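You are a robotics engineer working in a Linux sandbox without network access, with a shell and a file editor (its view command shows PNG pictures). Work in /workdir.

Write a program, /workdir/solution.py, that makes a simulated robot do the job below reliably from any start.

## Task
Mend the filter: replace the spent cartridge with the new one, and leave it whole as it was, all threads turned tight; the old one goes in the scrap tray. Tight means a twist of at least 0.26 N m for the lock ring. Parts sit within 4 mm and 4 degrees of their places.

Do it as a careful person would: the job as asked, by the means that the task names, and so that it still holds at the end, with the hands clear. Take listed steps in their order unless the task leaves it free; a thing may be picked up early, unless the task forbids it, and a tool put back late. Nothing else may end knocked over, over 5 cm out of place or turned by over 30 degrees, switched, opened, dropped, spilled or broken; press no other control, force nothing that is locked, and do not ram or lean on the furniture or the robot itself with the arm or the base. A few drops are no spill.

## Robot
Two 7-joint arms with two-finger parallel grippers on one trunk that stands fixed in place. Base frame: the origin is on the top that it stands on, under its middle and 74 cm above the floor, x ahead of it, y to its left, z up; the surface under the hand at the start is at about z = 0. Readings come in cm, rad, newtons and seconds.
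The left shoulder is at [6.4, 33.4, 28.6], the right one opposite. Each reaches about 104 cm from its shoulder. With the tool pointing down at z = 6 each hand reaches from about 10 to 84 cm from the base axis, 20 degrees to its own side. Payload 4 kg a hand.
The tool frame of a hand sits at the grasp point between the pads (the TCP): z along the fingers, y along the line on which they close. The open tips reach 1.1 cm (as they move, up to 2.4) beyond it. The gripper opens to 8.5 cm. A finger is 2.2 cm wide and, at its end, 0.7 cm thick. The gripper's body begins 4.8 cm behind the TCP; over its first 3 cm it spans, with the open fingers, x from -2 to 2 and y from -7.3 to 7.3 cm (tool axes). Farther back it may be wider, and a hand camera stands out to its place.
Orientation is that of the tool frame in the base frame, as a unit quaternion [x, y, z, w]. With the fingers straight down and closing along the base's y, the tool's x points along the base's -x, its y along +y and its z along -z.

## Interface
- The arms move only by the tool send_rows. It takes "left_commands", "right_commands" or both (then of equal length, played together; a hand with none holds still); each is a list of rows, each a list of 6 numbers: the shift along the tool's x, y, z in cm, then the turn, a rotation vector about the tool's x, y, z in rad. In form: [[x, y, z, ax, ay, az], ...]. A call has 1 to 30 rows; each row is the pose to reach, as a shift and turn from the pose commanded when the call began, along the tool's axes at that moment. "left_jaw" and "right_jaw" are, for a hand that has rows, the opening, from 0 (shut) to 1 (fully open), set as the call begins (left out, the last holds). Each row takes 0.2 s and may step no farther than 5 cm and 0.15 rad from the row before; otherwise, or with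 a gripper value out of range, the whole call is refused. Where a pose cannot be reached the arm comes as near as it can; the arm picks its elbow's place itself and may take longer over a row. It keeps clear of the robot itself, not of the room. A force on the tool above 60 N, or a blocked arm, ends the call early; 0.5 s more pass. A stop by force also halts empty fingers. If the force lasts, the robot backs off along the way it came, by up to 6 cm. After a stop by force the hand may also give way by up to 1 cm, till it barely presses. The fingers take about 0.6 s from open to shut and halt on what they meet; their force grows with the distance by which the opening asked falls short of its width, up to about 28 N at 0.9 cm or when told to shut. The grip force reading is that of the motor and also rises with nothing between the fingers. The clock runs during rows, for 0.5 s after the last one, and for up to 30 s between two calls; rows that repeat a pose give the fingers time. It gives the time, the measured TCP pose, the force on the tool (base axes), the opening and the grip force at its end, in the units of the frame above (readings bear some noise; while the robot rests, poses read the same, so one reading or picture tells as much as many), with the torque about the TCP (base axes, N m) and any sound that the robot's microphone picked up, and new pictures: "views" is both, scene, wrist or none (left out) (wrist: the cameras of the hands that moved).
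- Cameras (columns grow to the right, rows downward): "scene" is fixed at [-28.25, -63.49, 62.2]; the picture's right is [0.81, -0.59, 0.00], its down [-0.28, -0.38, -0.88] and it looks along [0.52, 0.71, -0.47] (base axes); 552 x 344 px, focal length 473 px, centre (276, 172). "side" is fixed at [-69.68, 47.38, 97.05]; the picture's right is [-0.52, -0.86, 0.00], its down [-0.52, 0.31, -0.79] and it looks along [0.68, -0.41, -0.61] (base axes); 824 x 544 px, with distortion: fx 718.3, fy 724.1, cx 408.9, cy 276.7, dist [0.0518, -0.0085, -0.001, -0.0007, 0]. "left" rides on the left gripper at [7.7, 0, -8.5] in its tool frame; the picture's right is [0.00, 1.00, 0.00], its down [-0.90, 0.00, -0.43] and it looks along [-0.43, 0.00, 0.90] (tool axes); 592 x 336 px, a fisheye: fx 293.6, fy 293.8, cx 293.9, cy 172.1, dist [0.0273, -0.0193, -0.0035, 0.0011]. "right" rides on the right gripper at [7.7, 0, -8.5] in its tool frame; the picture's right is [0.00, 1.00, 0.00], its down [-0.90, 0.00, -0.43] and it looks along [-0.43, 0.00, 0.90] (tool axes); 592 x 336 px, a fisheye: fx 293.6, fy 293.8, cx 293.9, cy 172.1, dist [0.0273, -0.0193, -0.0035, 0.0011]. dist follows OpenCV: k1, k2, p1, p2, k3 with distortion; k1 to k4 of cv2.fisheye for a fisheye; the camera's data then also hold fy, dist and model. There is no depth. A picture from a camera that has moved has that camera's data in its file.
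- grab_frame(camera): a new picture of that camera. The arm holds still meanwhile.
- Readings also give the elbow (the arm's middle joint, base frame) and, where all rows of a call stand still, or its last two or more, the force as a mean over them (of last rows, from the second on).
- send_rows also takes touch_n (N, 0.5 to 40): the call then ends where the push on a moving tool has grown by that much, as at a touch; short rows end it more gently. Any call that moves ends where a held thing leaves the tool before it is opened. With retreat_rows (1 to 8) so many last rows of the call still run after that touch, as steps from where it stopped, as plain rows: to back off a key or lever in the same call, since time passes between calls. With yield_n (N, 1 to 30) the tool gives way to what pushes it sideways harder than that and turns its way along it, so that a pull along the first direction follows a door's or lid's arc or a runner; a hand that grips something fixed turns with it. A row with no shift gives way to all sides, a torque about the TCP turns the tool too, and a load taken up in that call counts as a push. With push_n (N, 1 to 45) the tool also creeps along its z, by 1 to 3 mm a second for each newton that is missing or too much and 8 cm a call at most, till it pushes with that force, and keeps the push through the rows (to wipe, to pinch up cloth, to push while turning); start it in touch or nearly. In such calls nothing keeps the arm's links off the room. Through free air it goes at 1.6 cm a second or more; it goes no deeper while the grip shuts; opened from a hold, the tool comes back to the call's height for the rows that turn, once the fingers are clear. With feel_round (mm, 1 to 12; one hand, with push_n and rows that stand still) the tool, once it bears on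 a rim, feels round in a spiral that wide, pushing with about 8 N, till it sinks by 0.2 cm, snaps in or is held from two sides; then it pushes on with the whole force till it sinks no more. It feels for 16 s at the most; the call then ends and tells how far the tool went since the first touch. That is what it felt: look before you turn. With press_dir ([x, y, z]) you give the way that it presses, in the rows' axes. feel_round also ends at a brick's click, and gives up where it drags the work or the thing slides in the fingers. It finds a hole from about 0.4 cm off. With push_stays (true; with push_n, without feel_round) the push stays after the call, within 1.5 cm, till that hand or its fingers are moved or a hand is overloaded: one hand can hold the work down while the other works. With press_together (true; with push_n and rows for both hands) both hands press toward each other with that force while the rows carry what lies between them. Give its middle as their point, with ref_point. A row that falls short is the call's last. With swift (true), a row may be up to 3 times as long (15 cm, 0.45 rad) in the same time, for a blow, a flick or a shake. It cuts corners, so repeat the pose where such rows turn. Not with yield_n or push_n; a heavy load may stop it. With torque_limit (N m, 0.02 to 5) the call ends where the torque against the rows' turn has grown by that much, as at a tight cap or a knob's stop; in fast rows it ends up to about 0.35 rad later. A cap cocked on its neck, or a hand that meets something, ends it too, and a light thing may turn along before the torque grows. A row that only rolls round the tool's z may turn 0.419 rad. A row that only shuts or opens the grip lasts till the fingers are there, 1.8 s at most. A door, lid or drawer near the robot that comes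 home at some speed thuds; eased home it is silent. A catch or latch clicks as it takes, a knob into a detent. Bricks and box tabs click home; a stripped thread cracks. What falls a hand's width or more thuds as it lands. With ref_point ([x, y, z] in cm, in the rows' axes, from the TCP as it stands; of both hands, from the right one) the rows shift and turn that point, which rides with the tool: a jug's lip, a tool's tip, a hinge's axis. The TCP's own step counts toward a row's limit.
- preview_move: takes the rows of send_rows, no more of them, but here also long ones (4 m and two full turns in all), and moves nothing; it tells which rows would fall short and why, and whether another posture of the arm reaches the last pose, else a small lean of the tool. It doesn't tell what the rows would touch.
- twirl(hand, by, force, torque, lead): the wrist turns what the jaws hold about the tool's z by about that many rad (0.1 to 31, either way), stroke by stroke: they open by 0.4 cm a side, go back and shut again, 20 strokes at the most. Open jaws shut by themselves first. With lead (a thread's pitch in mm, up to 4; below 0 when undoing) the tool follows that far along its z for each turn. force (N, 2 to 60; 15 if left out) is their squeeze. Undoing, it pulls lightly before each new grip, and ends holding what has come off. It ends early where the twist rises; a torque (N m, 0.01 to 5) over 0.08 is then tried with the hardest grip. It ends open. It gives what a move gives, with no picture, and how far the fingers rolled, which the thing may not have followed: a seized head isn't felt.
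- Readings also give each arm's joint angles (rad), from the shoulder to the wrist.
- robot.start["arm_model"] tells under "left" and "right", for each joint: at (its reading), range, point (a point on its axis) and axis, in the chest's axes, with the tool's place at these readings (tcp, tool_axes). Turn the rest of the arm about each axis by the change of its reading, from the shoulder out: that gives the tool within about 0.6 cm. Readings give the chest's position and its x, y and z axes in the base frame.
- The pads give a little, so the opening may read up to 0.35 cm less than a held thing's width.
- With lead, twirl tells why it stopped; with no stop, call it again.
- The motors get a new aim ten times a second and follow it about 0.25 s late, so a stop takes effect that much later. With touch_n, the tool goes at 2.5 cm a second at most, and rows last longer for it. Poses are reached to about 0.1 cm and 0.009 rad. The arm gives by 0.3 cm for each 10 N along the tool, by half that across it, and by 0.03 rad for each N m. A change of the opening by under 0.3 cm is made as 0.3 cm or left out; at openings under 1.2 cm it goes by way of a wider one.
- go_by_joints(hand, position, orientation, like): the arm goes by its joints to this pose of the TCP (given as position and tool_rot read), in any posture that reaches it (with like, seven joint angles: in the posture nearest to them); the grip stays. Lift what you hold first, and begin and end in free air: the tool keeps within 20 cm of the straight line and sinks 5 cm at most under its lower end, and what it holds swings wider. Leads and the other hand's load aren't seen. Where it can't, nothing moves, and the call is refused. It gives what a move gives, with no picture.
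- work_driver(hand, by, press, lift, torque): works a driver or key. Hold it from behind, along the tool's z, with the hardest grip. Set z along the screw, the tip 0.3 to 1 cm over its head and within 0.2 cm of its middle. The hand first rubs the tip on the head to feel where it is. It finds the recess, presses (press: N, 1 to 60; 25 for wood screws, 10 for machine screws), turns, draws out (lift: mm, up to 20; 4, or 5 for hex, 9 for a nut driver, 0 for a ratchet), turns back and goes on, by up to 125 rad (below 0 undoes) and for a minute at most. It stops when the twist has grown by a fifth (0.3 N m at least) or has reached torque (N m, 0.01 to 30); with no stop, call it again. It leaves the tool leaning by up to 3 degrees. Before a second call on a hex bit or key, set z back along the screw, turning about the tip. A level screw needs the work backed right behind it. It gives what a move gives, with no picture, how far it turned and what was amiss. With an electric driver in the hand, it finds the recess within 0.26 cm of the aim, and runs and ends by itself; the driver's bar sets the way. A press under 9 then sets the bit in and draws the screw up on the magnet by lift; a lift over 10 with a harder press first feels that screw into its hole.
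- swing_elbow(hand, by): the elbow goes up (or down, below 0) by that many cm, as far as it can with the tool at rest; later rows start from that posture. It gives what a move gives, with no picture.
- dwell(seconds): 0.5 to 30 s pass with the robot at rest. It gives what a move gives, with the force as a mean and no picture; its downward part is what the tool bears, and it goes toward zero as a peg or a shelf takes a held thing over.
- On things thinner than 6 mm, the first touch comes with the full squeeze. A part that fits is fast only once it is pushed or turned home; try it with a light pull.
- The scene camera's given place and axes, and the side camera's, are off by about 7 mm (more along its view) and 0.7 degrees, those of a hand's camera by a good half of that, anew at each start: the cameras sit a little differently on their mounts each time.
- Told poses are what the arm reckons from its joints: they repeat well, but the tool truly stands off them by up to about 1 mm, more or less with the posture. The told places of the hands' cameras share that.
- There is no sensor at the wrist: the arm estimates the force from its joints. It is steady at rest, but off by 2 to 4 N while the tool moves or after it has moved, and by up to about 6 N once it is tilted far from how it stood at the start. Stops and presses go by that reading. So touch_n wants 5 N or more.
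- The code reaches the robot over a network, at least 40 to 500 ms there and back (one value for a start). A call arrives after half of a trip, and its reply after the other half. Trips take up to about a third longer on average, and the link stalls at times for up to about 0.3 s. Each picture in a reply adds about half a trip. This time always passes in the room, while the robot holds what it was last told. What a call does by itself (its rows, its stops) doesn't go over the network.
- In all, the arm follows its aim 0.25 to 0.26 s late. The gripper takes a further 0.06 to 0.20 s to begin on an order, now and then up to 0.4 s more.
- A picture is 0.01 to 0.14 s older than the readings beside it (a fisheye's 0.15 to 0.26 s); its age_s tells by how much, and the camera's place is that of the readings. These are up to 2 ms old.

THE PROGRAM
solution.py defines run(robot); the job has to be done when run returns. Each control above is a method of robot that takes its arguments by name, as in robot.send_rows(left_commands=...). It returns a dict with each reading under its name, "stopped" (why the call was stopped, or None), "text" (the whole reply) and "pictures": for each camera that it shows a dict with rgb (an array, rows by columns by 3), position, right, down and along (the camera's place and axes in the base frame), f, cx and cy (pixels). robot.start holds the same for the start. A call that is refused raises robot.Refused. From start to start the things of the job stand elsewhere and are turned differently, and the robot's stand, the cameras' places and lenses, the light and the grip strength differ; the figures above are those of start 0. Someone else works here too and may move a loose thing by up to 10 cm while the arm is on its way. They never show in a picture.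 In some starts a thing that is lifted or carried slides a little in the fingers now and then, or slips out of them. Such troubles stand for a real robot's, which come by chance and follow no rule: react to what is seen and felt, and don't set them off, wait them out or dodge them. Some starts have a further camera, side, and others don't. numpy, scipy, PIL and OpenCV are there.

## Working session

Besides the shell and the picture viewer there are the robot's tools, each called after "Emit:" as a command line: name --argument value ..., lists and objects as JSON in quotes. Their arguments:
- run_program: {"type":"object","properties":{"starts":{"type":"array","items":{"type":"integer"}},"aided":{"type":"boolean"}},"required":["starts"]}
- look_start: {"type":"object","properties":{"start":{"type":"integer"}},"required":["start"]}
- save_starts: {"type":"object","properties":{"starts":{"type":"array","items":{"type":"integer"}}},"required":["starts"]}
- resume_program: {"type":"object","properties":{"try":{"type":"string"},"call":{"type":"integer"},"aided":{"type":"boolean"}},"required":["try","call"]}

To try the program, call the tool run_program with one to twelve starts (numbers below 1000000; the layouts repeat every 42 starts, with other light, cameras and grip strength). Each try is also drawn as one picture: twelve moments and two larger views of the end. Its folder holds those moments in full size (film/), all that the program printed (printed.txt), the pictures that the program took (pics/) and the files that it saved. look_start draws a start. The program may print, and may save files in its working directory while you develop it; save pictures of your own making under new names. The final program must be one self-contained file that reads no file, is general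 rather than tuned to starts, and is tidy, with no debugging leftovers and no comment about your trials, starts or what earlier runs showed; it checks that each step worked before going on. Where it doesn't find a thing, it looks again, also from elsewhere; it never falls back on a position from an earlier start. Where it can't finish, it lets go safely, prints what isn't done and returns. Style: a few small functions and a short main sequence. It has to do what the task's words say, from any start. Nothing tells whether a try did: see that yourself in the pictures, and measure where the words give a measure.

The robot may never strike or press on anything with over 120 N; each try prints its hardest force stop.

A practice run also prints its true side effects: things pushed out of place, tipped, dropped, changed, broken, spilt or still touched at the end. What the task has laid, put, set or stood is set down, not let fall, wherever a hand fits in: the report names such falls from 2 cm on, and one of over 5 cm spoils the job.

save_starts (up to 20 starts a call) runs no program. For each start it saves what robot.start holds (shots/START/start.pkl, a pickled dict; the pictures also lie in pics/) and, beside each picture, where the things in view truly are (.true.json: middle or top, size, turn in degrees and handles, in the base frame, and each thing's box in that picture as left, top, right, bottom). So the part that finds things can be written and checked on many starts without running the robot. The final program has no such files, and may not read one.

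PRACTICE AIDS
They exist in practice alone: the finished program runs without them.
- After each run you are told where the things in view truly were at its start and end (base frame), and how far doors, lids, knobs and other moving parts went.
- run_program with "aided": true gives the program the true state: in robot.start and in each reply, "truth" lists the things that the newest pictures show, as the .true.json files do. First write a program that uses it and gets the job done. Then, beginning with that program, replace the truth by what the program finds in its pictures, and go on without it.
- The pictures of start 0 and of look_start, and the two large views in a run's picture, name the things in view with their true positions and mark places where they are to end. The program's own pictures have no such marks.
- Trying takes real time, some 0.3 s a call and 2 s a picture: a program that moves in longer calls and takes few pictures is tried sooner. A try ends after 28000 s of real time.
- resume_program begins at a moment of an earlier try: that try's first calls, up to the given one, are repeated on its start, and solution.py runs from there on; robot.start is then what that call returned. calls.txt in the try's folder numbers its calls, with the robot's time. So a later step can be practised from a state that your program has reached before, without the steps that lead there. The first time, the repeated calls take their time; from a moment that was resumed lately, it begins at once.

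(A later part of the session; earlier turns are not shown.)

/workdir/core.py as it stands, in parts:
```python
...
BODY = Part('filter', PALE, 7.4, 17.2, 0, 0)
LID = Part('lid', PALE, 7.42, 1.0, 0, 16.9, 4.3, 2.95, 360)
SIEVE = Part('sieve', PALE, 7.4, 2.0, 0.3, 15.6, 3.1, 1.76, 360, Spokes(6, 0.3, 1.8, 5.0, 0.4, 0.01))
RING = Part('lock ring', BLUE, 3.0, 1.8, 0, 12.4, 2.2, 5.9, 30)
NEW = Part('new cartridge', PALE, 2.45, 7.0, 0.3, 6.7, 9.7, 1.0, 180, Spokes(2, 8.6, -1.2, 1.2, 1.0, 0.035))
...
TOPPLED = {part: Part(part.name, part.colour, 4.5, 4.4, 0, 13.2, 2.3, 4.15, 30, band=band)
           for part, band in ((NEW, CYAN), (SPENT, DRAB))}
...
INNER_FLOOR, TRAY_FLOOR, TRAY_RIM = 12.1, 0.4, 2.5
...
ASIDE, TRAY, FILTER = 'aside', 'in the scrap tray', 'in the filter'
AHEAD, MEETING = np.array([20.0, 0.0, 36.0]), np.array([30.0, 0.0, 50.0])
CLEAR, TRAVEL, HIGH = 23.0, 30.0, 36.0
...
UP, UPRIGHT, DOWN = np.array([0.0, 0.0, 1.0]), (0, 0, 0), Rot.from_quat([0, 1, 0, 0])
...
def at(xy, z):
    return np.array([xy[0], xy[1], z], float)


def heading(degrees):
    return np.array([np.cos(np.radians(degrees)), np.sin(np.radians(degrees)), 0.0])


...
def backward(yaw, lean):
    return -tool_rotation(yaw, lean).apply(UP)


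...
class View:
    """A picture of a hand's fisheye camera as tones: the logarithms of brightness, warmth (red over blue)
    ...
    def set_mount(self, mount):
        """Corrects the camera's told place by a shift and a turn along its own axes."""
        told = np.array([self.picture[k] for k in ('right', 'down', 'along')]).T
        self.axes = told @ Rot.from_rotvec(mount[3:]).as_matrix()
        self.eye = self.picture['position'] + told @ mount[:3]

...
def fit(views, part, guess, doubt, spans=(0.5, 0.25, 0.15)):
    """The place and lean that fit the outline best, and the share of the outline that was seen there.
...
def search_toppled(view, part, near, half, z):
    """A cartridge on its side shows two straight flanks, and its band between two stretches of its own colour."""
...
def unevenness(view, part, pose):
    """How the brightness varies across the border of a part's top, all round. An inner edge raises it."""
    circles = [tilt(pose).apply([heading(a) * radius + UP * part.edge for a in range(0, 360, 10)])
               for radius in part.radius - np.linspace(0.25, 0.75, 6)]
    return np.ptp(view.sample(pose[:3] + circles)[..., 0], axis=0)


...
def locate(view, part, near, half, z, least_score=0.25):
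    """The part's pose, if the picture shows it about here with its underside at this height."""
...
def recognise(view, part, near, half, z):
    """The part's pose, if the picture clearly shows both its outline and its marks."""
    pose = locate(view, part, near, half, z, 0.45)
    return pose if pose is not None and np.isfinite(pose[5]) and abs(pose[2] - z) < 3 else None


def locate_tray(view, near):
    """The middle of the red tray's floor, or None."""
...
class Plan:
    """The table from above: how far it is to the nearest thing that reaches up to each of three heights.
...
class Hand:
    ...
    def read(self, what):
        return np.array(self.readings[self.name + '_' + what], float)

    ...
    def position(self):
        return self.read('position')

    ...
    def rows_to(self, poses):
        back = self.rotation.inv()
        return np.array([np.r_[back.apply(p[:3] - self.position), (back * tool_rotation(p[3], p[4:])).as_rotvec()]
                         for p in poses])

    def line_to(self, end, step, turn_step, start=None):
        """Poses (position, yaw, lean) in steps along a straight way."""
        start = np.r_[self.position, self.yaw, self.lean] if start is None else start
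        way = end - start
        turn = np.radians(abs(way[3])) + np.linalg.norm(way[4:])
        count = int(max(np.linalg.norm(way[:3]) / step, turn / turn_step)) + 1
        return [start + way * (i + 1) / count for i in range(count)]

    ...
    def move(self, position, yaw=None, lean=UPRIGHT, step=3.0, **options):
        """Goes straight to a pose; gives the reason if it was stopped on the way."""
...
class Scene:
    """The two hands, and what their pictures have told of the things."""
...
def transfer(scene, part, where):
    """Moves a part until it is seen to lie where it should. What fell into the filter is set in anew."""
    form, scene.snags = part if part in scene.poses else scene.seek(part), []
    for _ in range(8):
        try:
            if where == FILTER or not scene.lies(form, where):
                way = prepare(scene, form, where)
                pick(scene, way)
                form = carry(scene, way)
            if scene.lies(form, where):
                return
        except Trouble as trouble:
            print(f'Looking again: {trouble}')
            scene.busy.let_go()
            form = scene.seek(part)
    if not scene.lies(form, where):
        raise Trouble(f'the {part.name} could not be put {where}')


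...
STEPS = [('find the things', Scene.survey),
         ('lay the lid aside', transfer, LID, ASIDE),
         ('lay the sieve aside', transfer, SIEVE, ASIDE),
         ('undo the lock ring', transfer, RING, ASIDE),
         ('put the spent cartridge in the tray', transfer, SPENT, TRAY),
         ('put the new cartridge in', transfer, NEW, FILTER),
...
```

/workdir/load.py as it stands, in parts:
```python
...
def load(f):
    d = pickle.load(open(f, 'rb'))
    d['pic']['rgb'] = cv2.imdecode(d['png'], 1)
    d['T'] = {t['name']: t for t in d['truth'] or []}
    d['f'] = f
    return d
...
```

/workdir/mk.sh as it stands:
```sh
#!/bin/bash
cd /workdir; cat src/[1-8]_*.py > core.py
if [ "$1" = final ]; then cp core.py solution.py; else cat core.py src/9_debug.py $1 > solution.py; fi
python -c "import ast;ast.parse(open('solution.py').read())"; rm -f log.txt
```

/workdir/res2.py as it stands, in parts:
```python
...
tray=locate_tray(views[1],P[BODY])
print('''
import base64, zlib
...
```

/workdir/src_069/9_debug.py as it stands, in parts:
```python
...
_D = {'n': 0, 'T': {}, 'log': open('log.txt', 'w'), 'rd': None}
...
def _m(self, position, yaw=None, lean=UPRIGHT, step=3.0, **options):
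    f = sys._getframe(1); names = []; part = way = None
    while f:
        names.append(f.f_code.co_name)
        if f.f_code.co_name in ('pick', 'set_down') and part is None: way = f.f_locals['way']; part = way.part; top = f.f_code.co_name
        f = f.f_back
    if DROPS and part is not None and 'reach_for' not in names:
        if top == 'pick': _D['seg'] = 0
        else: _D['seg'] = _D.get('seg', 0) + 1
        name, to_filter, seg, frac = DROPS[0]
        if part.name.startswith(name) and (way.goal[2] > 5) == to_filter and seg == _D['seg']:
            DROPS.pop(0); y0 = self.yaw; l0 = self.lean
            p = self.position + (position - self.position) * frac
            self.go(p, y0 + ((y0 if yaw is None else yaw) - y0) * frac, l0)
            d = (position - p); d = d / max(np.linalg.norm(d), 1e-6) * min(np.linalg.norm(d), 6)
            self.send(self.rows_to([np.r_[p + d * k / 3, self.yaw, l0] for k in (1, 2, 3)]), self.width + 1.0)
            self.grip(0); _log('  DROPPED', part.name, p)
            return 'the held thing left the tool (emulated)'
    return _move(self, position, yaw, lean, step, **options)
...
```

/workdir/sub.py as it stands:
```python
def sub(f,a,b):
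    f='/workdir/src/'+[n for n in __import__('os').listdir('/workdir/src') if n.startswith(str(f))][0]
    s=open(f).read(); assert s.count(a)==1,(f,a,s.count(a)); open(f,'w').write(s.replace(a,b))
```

```bash
cd /workdir && cat > rp.py <<'E'
"""replay helper for runs without debug logs: calibrates from the saved pictures"""
import json,glob,cv2,numpy as np
from core import *
np.set_printoptions(precision=2,suppress=True,linewidth=200)
def pic(f):
    p=json.load(open(f.replace('.png','.json'))); p['rgb']=cv2.imread(f)[...,::-1]
    for k in ('position','right','down','along'): p[k]=np.array(p[k])
    return p
def setup(run):
    M={}
    for h in ('right','left'):
        fs=sorted(glob.glob(f'runs/{run}/pics/*_{h}.png'))[1:7]
        ov=View(pic(fs[0]),np.zeros(6)); lid=recognise(ov,LID,AHEAD,25,LID.seat)
        vs=[View(pic(f),np.zeros(6),ov.wood) for f in fs[1:]]
        found,share=fit(vs,LID,np.r_[at(lid,LID.seat),np.zeros(8)],(2,2,0,0,0,0.4,0.4,0.8,0.01,0.01,0.01),(1.5,1,0.5,0.25,0.15))
        M[h]=(found[5:],ov.wood,found[:2],fs[0])
    return M
def view(run,M,name):
    h=name.split('_')[1]; return View(pic(f'runs/{run}/pics/{name}.png'),M[h][0],M[h][1])
E
python - <<'E'
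from rp import *
run='069_start300'; M=setup(run); print(M)
body=np.r_[M['left'][2],0]
for n in '158_left 160_left 162_left 164_left 176_left 181_left 183_left 190_left 198_left 206_left 209_left 215_left 222_left 226_left 228_left 231_left 243_left 252_left 258_left 262_right 264_right 267_right 270_left 273_left 275_left 277_left 282_right 284_right 286_right 289_left 293_right'.split():
    v=view(run,M,n)
    out=[]
    for z in (6.7,8.2,17.2,12.1):
        p=locate(v,NEW,body,6,z,0.45)
        if p is not None: out.append((z,p.round(1).tolist(), round(float(np.percentile(unevenness(v,NEW,p[:5]),65)),2)))
    s,p=search_toppled(v,TOPPLED[NEW],np.array([15,-10]),24,0)
    print(n,v.eye,'lying %.2f'%s,p,out)
E
```

```text
{'right': (array([ 0.04,  0.17,  0.01,  0.  ,  0.01, -0.01]), array([4.73, 0.52, 0.01], dtype=float32), array([16.29,  3.09]), 'runs/069_start300/pics/003_right.png'), 'left': (array([ 0.18,  0.39, -0.1 , -0.  ,  0.  ,  0.  ]), array([ 4.67,  0.44, -0.02], dtype=float32), array([16.44,  3.04]), 'runs/069_start300/pics/020_left.png')}
158_left [16.18 -4.18 44.62] lying 0.00 [ 7.8 10.   0.   0.   0.  72. ] [(6.7, [16.4, 3.0, 6.7, 0.0, 0.0, nan], 0.34)]
160_left [ 20.51 -18.51  38.7 ] lying 0.00 [ 16.2   8.    0.    0.    0.  192. ] [(6.7, [16.7, 2.7, 6.7, 0.0, 0.0, nan], 0.4), (8.2, [17.0, 1.0, 8.2, 0.0, 0.0, nan], 0.39)]
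162_left [ 20.87 -18.43  25.39] lying 0.00 [15.   1.8  0.   0.   0.  88. ] []
164_left [ 20.85 -18.45  21.65] lying 0.00 [ 13.2   5.8   0.    0.    0.  288. ] []
176_left [ 21.53 -12.41  44.67] lying 0.64 [  6.8 -20.8   0.    0.    0.  216. ] [(6.7, [16.6, 2.9, 6.7, 0.0, 0.0, nan], 0.2), (8.2, [17.5, 1.6, 7.1, -0.2, -0.1, nan], 0.15), (17.2, [11.8, 0.6, 18.6, -0.2, -0.1, 35.0], 0.36)]
181_left [  2.43 -15.08  38.63] lying 0.55 [  7. -21.   0.   0.   0. 224.] []
183_left [  1.87 -20.53  19.27] lying 0.46 [  7.2 -20.8   0.    0.    0.  216. ] []
190_left [ -1.04 -11.84  39.7 ] lying 0.17 [  7.2 -31.    0.    0.    0.  248. ] [(6.7, [16.3, 2.7, 6.7, 0.0, 0.0, nan], 0.49), (8.2, [17.0, 2.1, 6.2, -0.1, -0.0, nan], 0.42), (12.1, [13.7, -0.1, 10.0, -0.1, 0.0, nan], 0.39)]
198_left [ -3.99 -17.89  44.67] lying 0.62 [ -1.2 -23.8   0.    0.    0.  168. ] []
206_left [-13.44 -13.83  35.74] lying 0.55 [ -1.  -23.8   0.    0.    0.  176. ] [(6.7, [16.3, 2.8, 6.7, 0.0, 0.0, nan], 0.32), (8.2, [14.6, 1.9, 8.2, 0.0, 0.0, nan], 0.34)]
209_left [-10.28 -18.58  16.39] lying 0.44 [ -0.8 -23.8   0.    0.    0.  168. ] []
215_left [ -5.16 -21.47  36.81] lying 0.19 [ 21.8   8.4   0.    0.    0.  248. ] []
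222_left [ -7.33 -21.6   16.66] lying 0.57 [  1.4 -15.6   0.    0.    0.  224. ] []
226_left [21.91  7.97 44.68] lying 0.64 [  0.6 -15.8   0.    0.    0.  224. ] []
228_left [  6.95 -10.61  38.69] lying 0.62 [  1.2 -15.8   0.    0.    0.  224. ] []
231_left [  6.81 -10.85  17.93] lying 0.61 [  1. -16.   0.   0.   0. 224.] []
243_left [ 24.5  -15.31  44.69] lying 0.59 [ 23.2  -5.4   0.    0.    0.  216. ] [(6.7, [16.7, 2.8, 6.7, 0.0, 0.0, nan], 0.26), (8.2, [17.2, 1.6, 8.2, 0.0, 0.0, nan], 0.26)]
252_left [ 15.5  -19.32  35.79] lying 0.58 [ 23.2  -5.2   0.    0.    0.  216. ] [(6.7, [16.6, 2.8, 6.7, 0.0, 0.0, nan], 0.57)]
258_left [29.51 -1.32 44.68] lying 0.64 [ 23.   -5.4   0.    0.    0.  216. ] [(6.7, [16.1, 3.7, 4.5, 0.1, -0.0, nan], 0.19), (8.2, [17.5, 2.8, 8.2, 0.0, 0.0, nan], 0.24), (17.2, [15.7, 5.7, 19.5, -0.3, 0.1, 36.0], 0.43)]
262_right [16.47 10.55 44.55] lying 0.00 [ 25.4 -26.6   0.    0.    0.   64. ] [(6.7, [16.2, 3.1, 6.7, 0.0, 0.0, nan], 0.2), (8.2, [16.2, 3.6, 8.2, 0.0, 0.0, nan], 0.23)]
264_right [25.35 17.78 45.82] lying 0.12 [ 23.   -5.8   0.    0.    0.  224. ] []
267_right [ 9.31  9.88 44.5 ] lying 0.00 [ 27.6 -21.6   0.    0.    0.  136. ] [(6.7, [16.1, 3.1, 6.7, 0.0, 0.0, nan], 0.25), (8.2, [15.8, 3.4, 8.2, 0.0, 0.0, nan], 0.3)]
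270_left [20.32 -0.74 44.67] lying 0.27 [ 22.4  -4.8   0.    0.    0.  216. ] [(6.7, [16.4, 3.0, 6.7, 0.0, 0.0, nan], 0.3), (8.2, [16.8, 3.0, 5.0, 0.0, -0.1, nan], 0.27)]
273_left [16.01 -4.3  44.68] lying 0.54 [ 23.   -5.6   0.    0.    0.  216. ] [(6.7, [15.3, 2.1, 6.0, -0.1, 0.1, nan], 0.3), (8.2, [15.4, 1.8, 6.3, -0.2, 0.1, nan], 0.29)]
275_left [10.43 -2.78 52.38] lying 0.54 [ 23.   -5.6   0.    0.    0.  216. ] [(6.7, [16.1, 2.5, 5.0, -0.1, 0.0, nan], 0.21)]
277_left [19.87  6.97 44.64] lying 0.25 [ 23.   -5.8   0.    0.    0.  224. ] []
282_right [16.48 10.58 44.61] lying 0.00 [ 25.4 -26.6   0.    0.    0.   64. ] [(6.7, [16.2, 3.1, 6.7, 0.0, 0.0, nan], 0.18), (8.2, [15.4, 4.5, 7.3, 0.2, 0.1, nan], 0.17)]
284_right [16.28 16.99 53.66] lying 0.00 [ 20.4 -21.6   0.    0.    0.  216. ] [(6.7, [16.2, 3.1, 6.7, 0.0, 0.0, nan], 0.2), (8.2, [16.2, 3.7, 8.2, 0.0, 0.0, nan], 0.22)]
286_right [ 8.95 14.09 44.53] lying 0.00 [ 20.2 -27.4   0.    0.    0.  120. ] [(6.7, [16.2, 3.4, 6.7, 0.0, 0.0, nan], 0.15)]
289_left [21.97 -0.06 44.65] lying 0.29 [ 22.6  -5.    0.    0.    0.  224. ] []
293_right [22.26  7.25 44.55] lying 0.17 [ 23.   -5.6   0.    0.    0.  232. ] []
```

```bash
cd /workdir && python - <<'E'
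import cv2,glob,numpy as np
fs=['runs/069_start300/pics/%s.png'%n for n in '158_left 160_left 162_left 164_left 176_left 181_left 183_left 190_left 198_left 206_left 209_left 215_left 222_left 226_left 228_left 231_left'.split()]
ims=[cv2.imread(f) for f in fs]
for f,i in zip(fs,ims): cv2.putText(i,f.split('/')[-1],(5,20),0,0.6,(0,0,255),2)
ims=[cv2.resize(i,(444,252)) for i in ims]
cv2.imwrite('m300b.png',np.vstack([np.hstack(ims[k:k+4]) for k in range(0,16,4)]))
E
```

```text
(no output)
```

View /workdir/m300b.png

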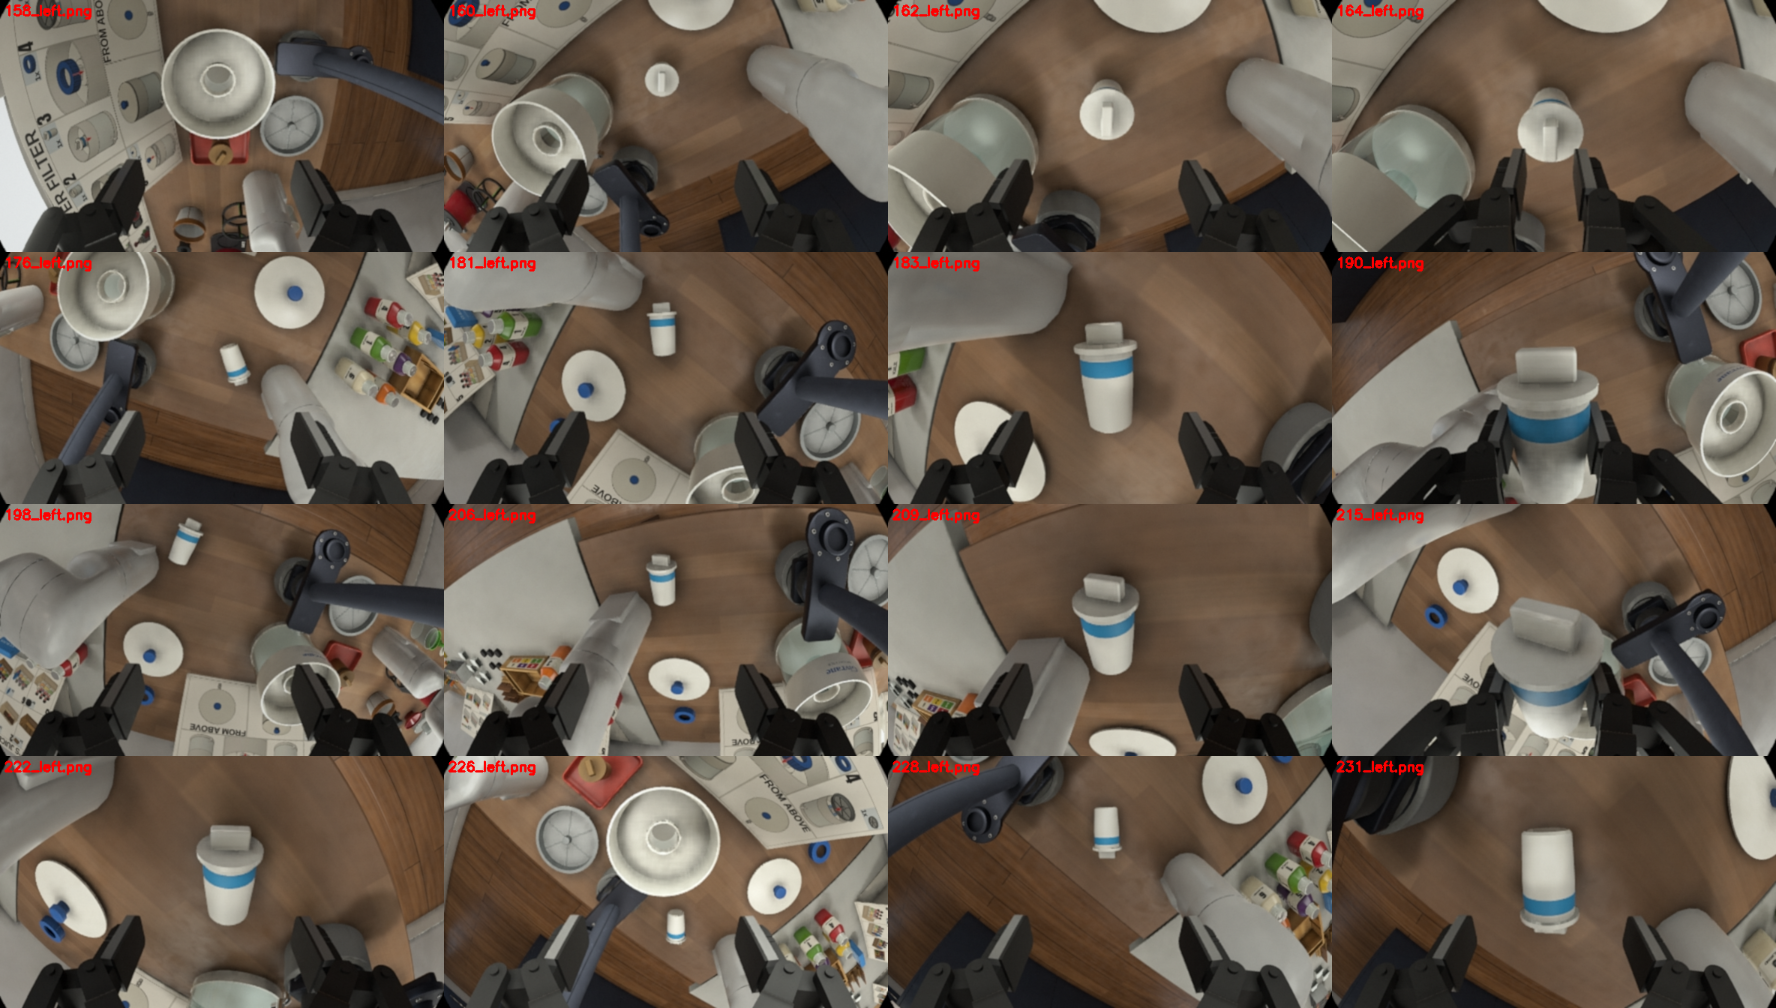

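```bash
cd /workdir && sed -n 160,200p runs/069_start308/calls.txt | tr '\n' ';'; python - <<'E'
from rp import *
import cv2
run='069_start308'; M=setup(run); print(M)
fs=sorted(glob.glob(f'runs/{run}/pics/*.png'))[-8:]
for f in fs:
    v=view(run,M,f.split('/')[-1][:-4]); s,p=search_toppled(v,TOPPLED[NEW],np.array([5,-15]),24,0); print(f,v.eye,v.axes[:,2],'%.2f'%s,p)
ims=[cv2.imread(f) for f in fs]
for f,i in zip(fs,ims): cv2.putText(i,f.split('/')[-1],(5,20),0,0.6,(0,0,255),2)
ims=[cv2.resize(i,(444,252)) for i in ims]
fl=sorted(glob.glob(f'runs/{run}/film/*')); print(fl)
cv2.imwrite('m308.png',np.vstack([np.hstack(ims[k:k+4]) for k in range(0,8,4)]))
E
```

```text
160 412.6 s grab_frame;161 415.3 s send_rows;162 416.9 s send_rows;163 419.3 s send_rows;164 420.7 s send_rows;165 422.1 s send_rows;166 423.7 s send_rows;167 425.7 s send_rows;168 427.3 s send_rows;169 437.3 s go_by_joints;170 437.4 s grab_frame;171 443.8 s go_by_joints;172 443.9 s preview_move;173 446.5 s send_rows;174 446.6 s grab_frame;175 455.7 s send_rows;176 455.8 s grab_frame;177 459.9 s send_rows;178 461.6 s send_rows;179 464.0 s send_rows;180 466.9 s send_rows;181 470.6 s send_rows;182 470.7 s grab_frame;183 481.3 s send_rows;184 483.9 s send_rows;185 485.5 s send_rows;186 487.1 s send_rows;187 488.8 s send_rows;188 488.9 s grab_frame;189 489.9 s send_rows;190 490.7 s send_rows;191 491.7 s send_rows;192 492.5 s send_rows;193 493.3 s send_rows;194 494.1 s send_rows;{'right': (array([ 0.21,  0.11,  0.44, -0.  , -0.  , -0.01]), array([ 4.58,  0.45, -0.  ], dtype=float32), array([16.54,  3.04]), 'runs/069_start308/pics/003_right.png'), 'left': (array([ 0.  ,  0.28, -0.37, -0.  , -0.  ,  0.01]), array([ 4.79,  0.53, -0.02], dtype=float32), array([16.37,  2.99]), 'runs/069_start308/pics/020_left.png')}
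runs/069_start308/pics/186_left.png [ 14.18 -15.78  38.92] [ 0.42  0.11 -0.9 ] 0.00 [ 16.   -2.4   0.    0.    0.  344. ]
runs/069_start308/pics/188_left.png [ 13.92 -15.7   25.51] [ 0.42  0.11 -0.9 ] 0.00 [ 20.6   1.4   0.    0.    0.  232. ]
runs/069_start308/pics/191_left.png [ 14.01 -15.71  21.8 ] [ 0.42  0.11 -0.9 ] 0.00 [ 21.2 -14.2   0.    0.    0.  200. ]
runs/069_start308/pics/202_left.png [ 28.01 -10.22  44.84] [-0.38 -0.2  -0.9 ] 0.63 [ 18.4 -11.2   0.    0.    0.  120. ]
runs/069_start308/pics/206_left.png [ 37.35 -16.75  33.76] [-0.59  0.35 -0.73] 0.65 [ 18.2 -11.2   0.    0.    0.  120. ]
runs/069_start308/pics/208_left.png [ 28.48 -17.35  16.16] [-0.58  0.35 -0.73] 0.65 [ 18.2 -11.    0.    0.    0.  120. ]
runs/069_start308/pics/215_left.png [ -1.95 -23.99  36.5 ] [-0.33  0.6  -0.73] 0.00 [ 12.2   6.    0.    0.    0.  272. ]
runs/069_start308/pics/222_left.png [  1.02 -25.59  16.78] [-0.33  0.6  -0.73] 0.56 [ -6.4 -15.2   0.    0.    0.   88. ]
['runs/069_start308/film/00_0s.png', 'runs/069_start308/film/01_18s.png', 'runs/069_start308/film/02_44s.png', 'runs/069_start308/film/03_77s.png', 'runs/069_start308/film/04_105s.png', 'runs/069_start308/film/05_126s.png', 'runs/069_start308/film/06_157s.png', 'runs/069_start308/film/07_203s.png', 'runs/069_start308/film/08_250s.png', 'runs/069_start308/film/09_368s.png', 'runs/069_start308/film/10_437s.png', 'runs/069_start308/film/11_494s.png']
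```

View /workdir/m308.png

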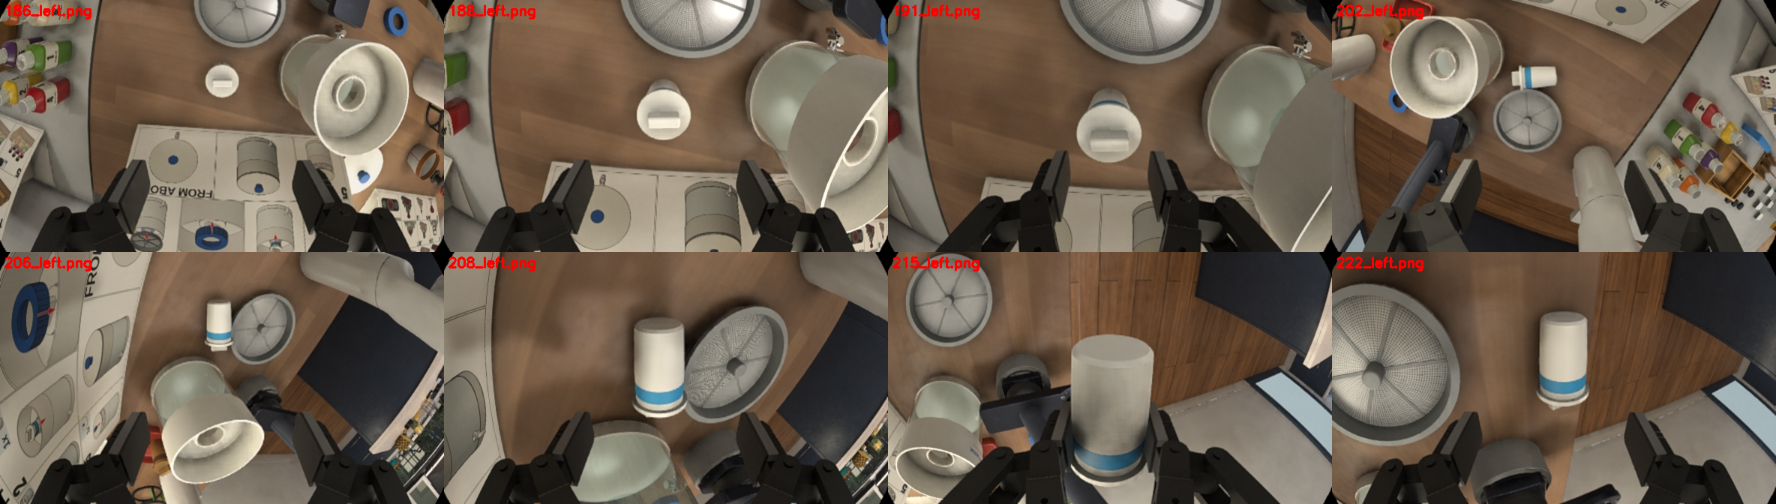

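View /workdir/runs/069_start308/film.png

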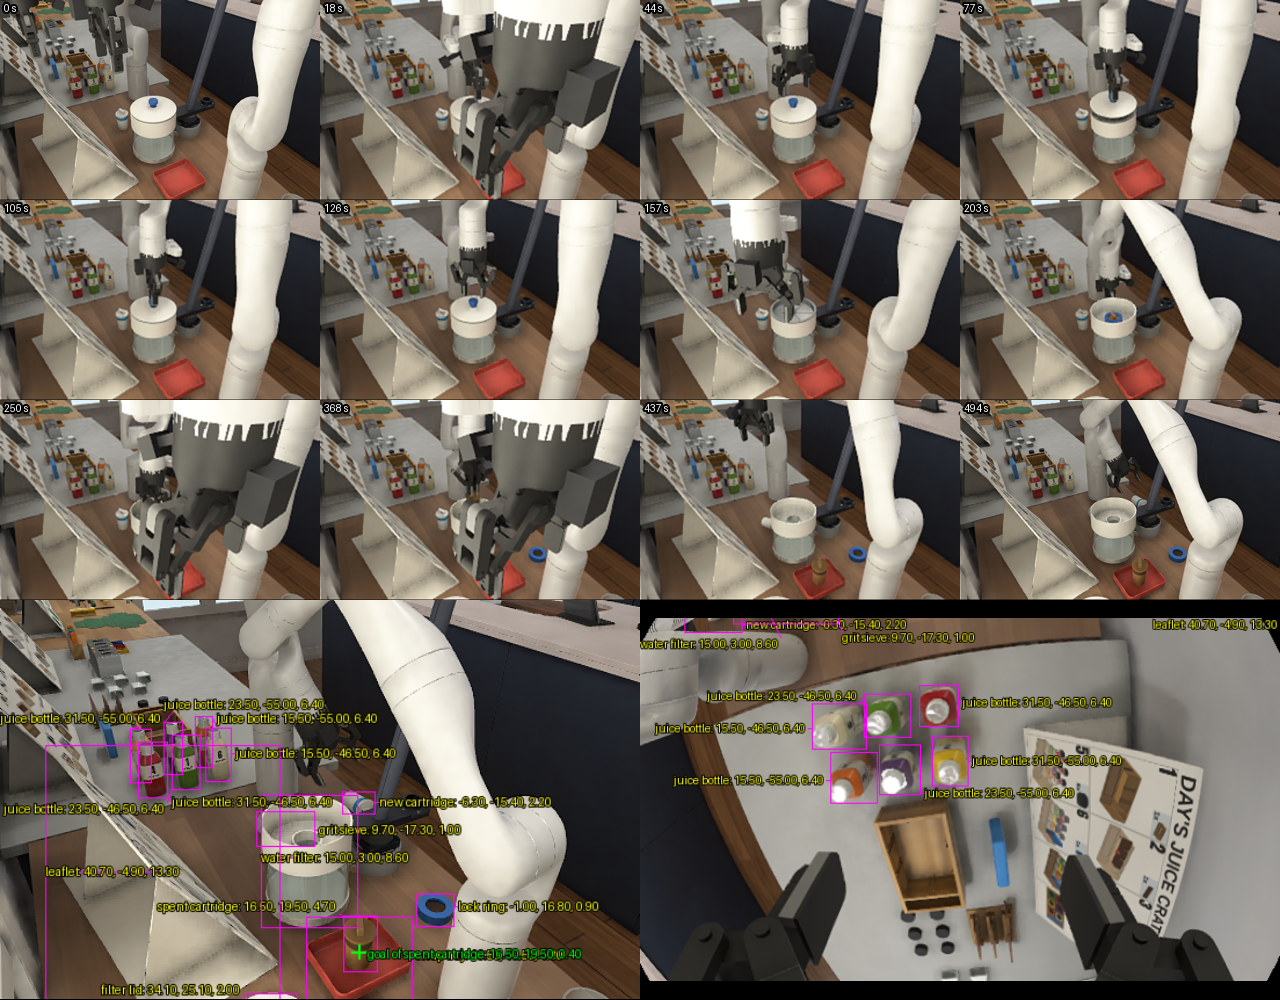

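```bash
cd /workdir && cat > x.py <<'E'

def run(robot):
    robot.start.setdefault('arm_model', {k: {'point': [[0, 0, 0], [6.3, 33.4 * s, 0]]} for k, s in (('left', 1), ('right', -1))})
    robot.start.update(robot.dwell(seconds=0.5))
    scene = Scene(robot); h = scene.left; _D['rd'] = h.readings
    print(h.position, h.yaw, h.lean, h.read('joint angles'), h.read('elbow'), h.width)
    def pv(tag, end, step=3):
        poses = h.line_to(np.array(end, float), step, 0.13)
        print(tag, robot.preview_move(left_commands=h.rows_to(poses).tolist())['text'][:420])
    b = backward(h.yaw, h.lean); p = h.position
    pv('back', np.r_[p + b * 20, h.yaw, h.lean])
    pv('back long', np.r_[p + b * 20, h.yaw, h.lean], 99)
    pv('up', np.r_[p + UP * 20, h.yaw, h.lean])
    pv('up long', np.r_[p + UP * 20, h.yaw, h.lean], 99)
    pv('up upright', np.r_[p + UP * 20, h.yaw, UPRIGHT])
    pv('up ahead', np.r_[p + UP * 20 + [10, 0, 0], h.yaw, h.lean])
    pv('up ahead upright', np.r_[p + UP * 20 + [10, 0, 0], h.yaw, UPRIGHT])
    pv('up turn', np.r_[p + UP * 20, h.yaw + 40, h.lean])
    r = robot.send_rows(left_commands=h.rows_to(h.line_to(np.r_[p + b * 20, h.yaw, h.lean], 3, 0.13)).tolist())
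    print(r['text'][:500])
E
./mk.sh x.py
```

```text
(no output)
```

Emit:
resume_program --try "069_start308" --call 188

```text
start 308: the program ran to its end; ended at 492 s after 10 calls; force stops 0; side effects: none; picture: runs/070_start308/film.png
truly, at the start (base frame, cm): new cartridge middle [21.5, -13.7, 4.3], turned 106.0 degrees; grit sieve middle [16.5, 3.0, 16.6], turned -90.0 degrees; filter lid middle [16.5, 3.0, 18.9], turned -90.0 degrees; scrap top [16.5, 19.5, 0.4], turned -90.0 degrees; leaflet middle [40.7, -4.9, 13.3], turned -79.0 degrees; water filter middle [15.0, 3.0, 8.6], turned -90.0 degrees
truly, at the end (base frame, cm): new cartridge middle [-6.3, -15.4, 2.2], turned 0.0 degrees; grit sieve middle [9.7, -17.3, 1.0], turned -65.0 degrees; filter lid middle [34.1, 25.1, 2.0], turned -95.0 degrees; lock ring middle [-1.0, 16.8, 0.9], turned 121.0 degrees; spent cartridge middle [16.5, 19.5, 4.7], turned -120.0 degrees; scrap top [16.5, 19.5, 0.4], turned -90.0 degrees; water filter middle [15.0, 3.0, 8.6], turned -90.0 degrees; juice bottle middle [15.5, -46.5, 6.4], turned -90.0 degrees; juice bottle middle [31.5, -46.5, 6.4], turned -90.0 degrees; juice bottle middle [31.5, -55.0, 6.4], turned -90.0 degrees; juice bottle middle [23.5, -46.5, 6.4], turned -90.0 degrees; juice bottle middle [23.5, -55.0, 6.4], turned -90.0 degrees; scrap tray middle [16.5, 19.5, 1.3], turned -90.0 degrees; juice bottle middle [15.5, -55.0, 6.4], turned -90.0 degrees; leaflet middle [40.7, -4.9, 13.3], turned -79.0 degrees
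[ -2.03 -16.47  10.22] 89.91690243731709 [ 0.4  -0.19  0.  ] [ 1.46  0.82 -0.07  1.42 -0.37  1.16  0.25] [ 9.89  2.58 57.39] 8.51
back left hand would fall short: row 1, 2, 3, 4, 5, 6, 7 (row 1: the arm would meet the other arm; short by 1.2 cm and 0.0 rad; no clear posture reaches the last pose from here; it does with the tool turned by [-0.175, -0.192, 0.035] rad about the base axes)
back long left hand would fall short: row 1 (row 1: the arm would meet the other arm; short by 18.2 cm and 0.0 rad; no clear posture reaches the last pose from here; it does with the tool turned by [-0.175, -0.192, 0.035] rad about the base axes)
up left hand would fall short: row 3, 4, 5, 6, 7 (row 3: the arm would meet the other arm; short by 2.9 cm and 0.0 rad; another posture of the arm reaches the last pose)
up long left hand would fall short: row 1 (row 1: the arm would meet the other arm; short by 14.4 cm and 0.0 rad; another posture of the arm reaches the last pose)
up upright every row is in reach
up ahead left hand would fall short: row 2, 3, 4, 5, 6, 7, 8 (row 2: the arm would meet the other arm; short by 2.9 cm and 0.0 rad; another posture of the arm reaches the last pose)
up ahead upright left hand would fall short: row 2, 3, 4, 5, 6, 7, 8 (row 2: the arm would meet the other arm; short by 1.4 cm and 0.035 rad; another posture of the arm reaches the last pose)
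up turn every row is in reach
time: 492.0
left_position: [-1.32, -16.76, 11.8]
left_tool_rot: [-0.689, 0.69, 0.208, -0.072]
left_contact_force: [-1.1, 0.9, 0.6]
left_torque: [0.25, -0.2, -0.15]
left_width: 8.51
left_finger_force: 0.0
left_joint angles: [1.45, 0.801, -0.063, 1.388, -0.36, 1.208, 0.244]
left_elbow: [10.11, 3.08, 57.9]
left hand out of reach, approached as far as the arm can: row 1 (row 1: the arm would meet the other arm; short by 1.2 cm and 0.0 rad)
right_position: [33.95, -48.0, 43.97]
right_tool_rot: [0.767
```

```bash
cd /workdir && for d in runs/0{37,39,41,48,64,67,68,69}_start*; do s=$(grep -v -e '^The lock' -e '^The filter is' $d/printed.txt | sed -e 's/Looking again: //' -e 's/stopped in row [0-9]* (\(left\|right\) hand): //' -e 's/; the commanded.*//' -e 's/the force on the tool changed by as much as was asked/TOUCH/' -e 's/the held thing left the tool/SLIP/' -e 's/Not done.*//' | tr '\n' '|'); [ -n "$s" ] && echo "$(basename $d): $s"; done | cut -c1-260; ls -d runs/0{37,39,41,48,64,67,68,69}_start* | wc -l; grep -l lying runs/*/log.txt | tr '\n' ' '
```

```text
037_start45: SLIP|the new cartridge has moved|the new cartridge has moved|the new cartridge is not in the fingers|the new cartridge has moved|the new cartridge has moved|the new cartridge has moved|the new cartridge has moved|Stopped: the new cartridge could n
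037_start49: the new cartridge has moved|
037_start50: the new cartridge is not where it was|
037_start51: the new cartridge is not where it was|
037_start63: the sieve is not where it was|
037_start70: the sieve is not where it was|
037_start84: the new cartridge is not in the fingers|
037_start98: SLIP|the sieve is not in the fingers|
039_start54: the lock ring is not where it was|
039_start64: SLIP|the new cartridge is not in the fingers|
041_start68: the lid is not where it was|
041_start71: the lid is not where it was|
041_start73: the sieve is not in the fingers|
041_start74: the sieve is not where it was|
041_start75: the lid is not in the fingers|SLIP|
048_start81: the lock ring is not in the fingers|TOUCH|TOUCH|TOUCH|TOUCH|Stopped: the pose is out of reach. |
048_start87: the lock ring is not in the fingers|SLIP|the sieve is not where it was|
048_start89: the new cartridge is not where it was|
048_start90: SLIP|the new cartridge did not come down in its place|
048_start94: the new cartridge did not come down in its place|the new cartridge did not come down in its place|
064_start100: the lid did not come down in its place|
064_start103: the lock ring is not where it was|
064_start96: the new cartridge is not where it was|
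064_start97: the lid is not where it was|
067_start203: SLIP|the sieve is not in the fingers|
067_start211: the lid is not where it was|
068_start104: the new cartridge is not where it was|
068_start108: the lid is not where it was|
068_start109: the lid is not in the fingers|the new cartridge is not in the fingers|the new cartridge is not in the fingers|
068_start110: the new cartridge is not in the fingers|no hand can take the new cartridge|no hand can take the new cartridge|the new cartridge did not come down in its place|the sieve is not where it was|
068_start111: the new cartridge is not where it was|
069_start300: the new cartridge is not in the fingers|the new cartridge is not in the fingers|SLIP|TOUCH|the new cartridge is not where it was|the new cartridge is not where it was|the new cartridge has moved|Stopped: the new cartridge could not be put in the 
069_start301: the sieve is not in the fingers|SLIP|SLIP|the sieve is not where it was|
069_start306: the new cartridge is not where it was|
069_start307: the lid is not in the fingers|the new cartridge is not where it was|
069_start308: the lid did not come down in its place|the new cartridge is not in the fingers|the pose is out of reach|Stopped: the pose is out of reach. |
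069_start311: the lid is not where it was|
96
runs/035_start1/log.txt runs/035_start3/log.txt runs/035_start4/log.txt runs/035_start6/log.txt runs/036_start11/log.txt runs/036_start8/log.txt runs/037_start45/log.txt runs/038_start45/log.txt runs/048_start87/log.txt runs/048_start90/log.txt runs/057_start5/log.txt runs/057_start6/log.txt runs/063_start5/log.txt runs/068_start109/log.txt runs/068_start110/log.txt 
```

```bash
cd /workdir && python - <<'E'
from sub import sub
sub(5,"heights = (part.seat, part.seat + 1.5, BODY.edge) + (INNER_FLOOR,) * (part.radius < 5)","heights = (part.seat, part.seat + 1.5, INNER_FLOOR if part.radius < 5 else BODY.edge)")
sub(4,'''        """Draws back along the fingers, or else straight up, to this height or at least clear of the things."""
        for way in (backward(self.yaw, self.lean), UP):
            rise = z - self.position[2]
            stop = rise > 0.5 and self.move(self.position + way * rise / max(way[2], 0.7), None, self.lean)
''','''        """Draws back to this height or at least clear of the things: along the fingers if the arm can,
        or else straight up, or righting the hand, or toward its own side."""
        for way, lean in ((backward(self.yaw, self.lean), self.lean), (UP, self.lean), (UP, UPRIGHT),
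                          (UP + heading(self.side * 90) / 3, UPRIGHT)):
            rise = z - self.position[2]
            stop = rise > 0.5 and self.move(self.position + way * rise / max(way[2], 0.7), None, lean)
''')
sub(6,'''        path += [np.r_[at(way.goal, z), way.end_yaw, way.lean] for z in (TRAVEL, way.goal[2] + part.grip)]
''','''        path += [np.r_[at(way.goal, z), way.end_yaw, way.lean] for z in (TRAVEL, way.goal[2] + part.grip)]
        path += [path[-1] + np.r_[backward(way.end_yaw, way.lean) * 12, np.zeros(4)]]
''')
sub(6,"    for _ in range(8):\n        try:\n            if where == FILTER","    for _ in range(12):\n        try:\n            if where == FILTER")
E
cat > res3.py <<'E'
"""python res3.py RUN 'POSES' STEPS > x.py : like res2, for runs without debug logs"""
import sys,base64,zlib; from rp import *
run,P,step=sys.argv[1],eval(sys.argv[2]),eval(sys.argv[3])
S=setup(run); M={h:(S[h][0].tolist(),S[h][1].tolist()) for h in S}
body=(S['left'][2]+S['right'][2])/2
notes=[('LID',[*body.tolist(),16.9,0,0,0]),('SIEVE',[*body.tolist(),15.6,0,0,30]),('SPENT',[*body.tolist(),6.7,0,0,90])]+[(n,list(p)+[0]*(6-len(p))) for n,p in P]
class H:
    def __init__(s,side): s.shoulder=np.array([6.4,33.4*side,28.6])
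views=[View(pic(S[h][3]),S[h][0],S[h][1]) for h in ('right','left')]
Q={BODY:np.r_[body,np.zeros(4)],NEW:np.array(next(p for n,p in notes if n=='NEW'))}
free=Plan(views,[H(-1),H(1)],Q).free.astype(np.float16)
tray=locate_tray(views[1],Q[BODY])
src=open('res2.py').read(); t=src[src.index("print('''")+9:src.index("''' %")]
print(t % (M,notes,tray.tolist(),base64.b64encode(zlib.compress(free.tobytes())),free.shape,step))
E
python - <<'E'
from rp import *
run='069_start300'; M=setup(run)
for n,part in (('160_left',NEW),('258_left',LID),('258_left',RING),('277_left',SIEVE)):
    print(part.name, recognise(view(run,M,n),part,np.array([16,0]),36,0))
E
```

```text
new cartridge [ 14.4  -14.73   0.     0.     0.   150.  ]
lid [ 24.83 -26.05   0.     0.     0.     0.  ]
lock ring [ 39.55 -26.91   0.     0.     0.     0.  ]
sieve [ 0.1 16.3  0.   0.   0.  32. ]
```

```bash
cd /workdir && ./mk.sh final && python res3.py 069_start300 "[('NEW',[14.4,-14.7,0]),('LID',[24.83,-26.05,0]),('RING',[39.55,-26.9,0]),('SIEVE',[0.1,16.3,0,0,0,32]),('SPENT',[16.5,19.5,0.4]),('NEW',[23,-5.4,0])]" "[5]" > x.py && ./mk.sh x.py
```

```text
(no output)
```

Emit:
resume_program --try "069_start300" --call 207 --aided true

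```text
start 300: the program ran to its end; ended at 1084 s after 195 calls; force stops 0; side effects: none; picture: runs/071_start300/film.png
truly, at the start (base frame, cm): new cartridge middle [14.5, -14.8, 4.3], turned 150.0 degrees; grit sieve middle [16.5, 3.0, 16.6], turned -90.0 degrees; filter lid middle [16.5, 3.0, 18.9], turned -90.0 degrees; spent cartridge middle [16.5, 3.0, 11.0], turned -90.0 degrees; scrap top [16.5, 19.5, 0.4], turned -90.0 degrees; leaflet middle [36.9, 5.0, 13.3], turned -85.0 degrees; water filter middle [15.0, 3.0, 8.6], turned -90.0 degrees
truly, at the end (base frame, cm): new cartridge middle [23.2, -5.5, 2.2], turned -46.0 degrees; grit sieve middle [0.2, 16.1, 1.0], turned -90.0 degrees; filter lid middle [25.2, -26.1, 2.0], turned -96.0 degrees; lock ring middle [40.0, -26.9, 0.9], turned 87.0 degrees; spent cartridge middle [16.2, 19.4, 4.7], turned -121.0 degrees; scrap top [16.5, 19.5, 0.4], turned -90.0 degrees; juice bottle middle [31.5, -46.5, 6.4], turned -90.0 degrees; juice bottle middle [31.5, -55.0, 6.4], turned -90.0 degrees; leaflet middle [47.8, 57.0, 13.3], turned -90.0 degrees; juice bottle middle [23.5, -46.5, 6.4], turned -90.0 degrees; juice bottle middle [23.5, -55.0, 6.4], turned -90.0 degrees; pusher middle [28.0, 56.0, 4.5], turned -90.0 degrees; strainer basket middle [25.0, 44.5, 3.7], turned -90.0 degrees; juice bottle middle [15.5, -46.5, 6.4], turned -90.0 degrees; juice bottle middle [15.5, -55.0, 6.4], turned -90.0 degrees
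Looking again: stopped in row 10 (left hand): the force on the tool changed by as much as was asked; the commanded pose now lies on the row's line, as far along as the tool got
Looking again: stopped in row 10 (left hand): the force on the tool changed by as much as was asked; the commanded pose now lies on the row's line, as far along as the tool got
Looking again: stopped in row 10 (right hand): the force on the tool changed by as much as was asked; the commanded pose now lies on the row's line, as far along as the tool got
Looking again: stopped in row 6 (left hand): the force on the tool changed by as much as was asked; the commanded pose now lies on the row's line, as far along as the tool got
Looking again: stopped in row 10 (right hand): the force on the tool changed by as much as was asked; the commanded pose now lies on the row's line, as far along as the tool got
Looking again: stopped in row 7 (left hand): the force on the tool changed by as much as was asked; the commanded pose now lies on the row's line, as far along as the tool got
Looking again: stopped in row 10 (right hand): the force on the tool changed by as much as was asked; the commanded pose now lies on the row's line, as far along as the tool got
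Looking again: stopped in row 10 (right hand): the force on the tool changed by as much as was asked; the commanded pose now lies on the row's line, as far along as the tool got
Looking again: stopped in row 10 (left hand): the force on the tool changed by as much as was asked; the commanded pose now lies on the row's line, as far along as the tool got
Looking again: stopped in row 5 (left hand): the force on the tool changed by as much as was asked; the commanded pose now lies on the row's line, as far along as the tool got
Looking again: stopped in row 10 (right hand): the force on the tool changed by as much as was asked; the commanded pose now lies on the row's line, as far along as the tool got
Looking again: no hand can take the new cartridge
Stopped: the new cartridge could not be put in the filter. Not done: put the new cartridge in
```

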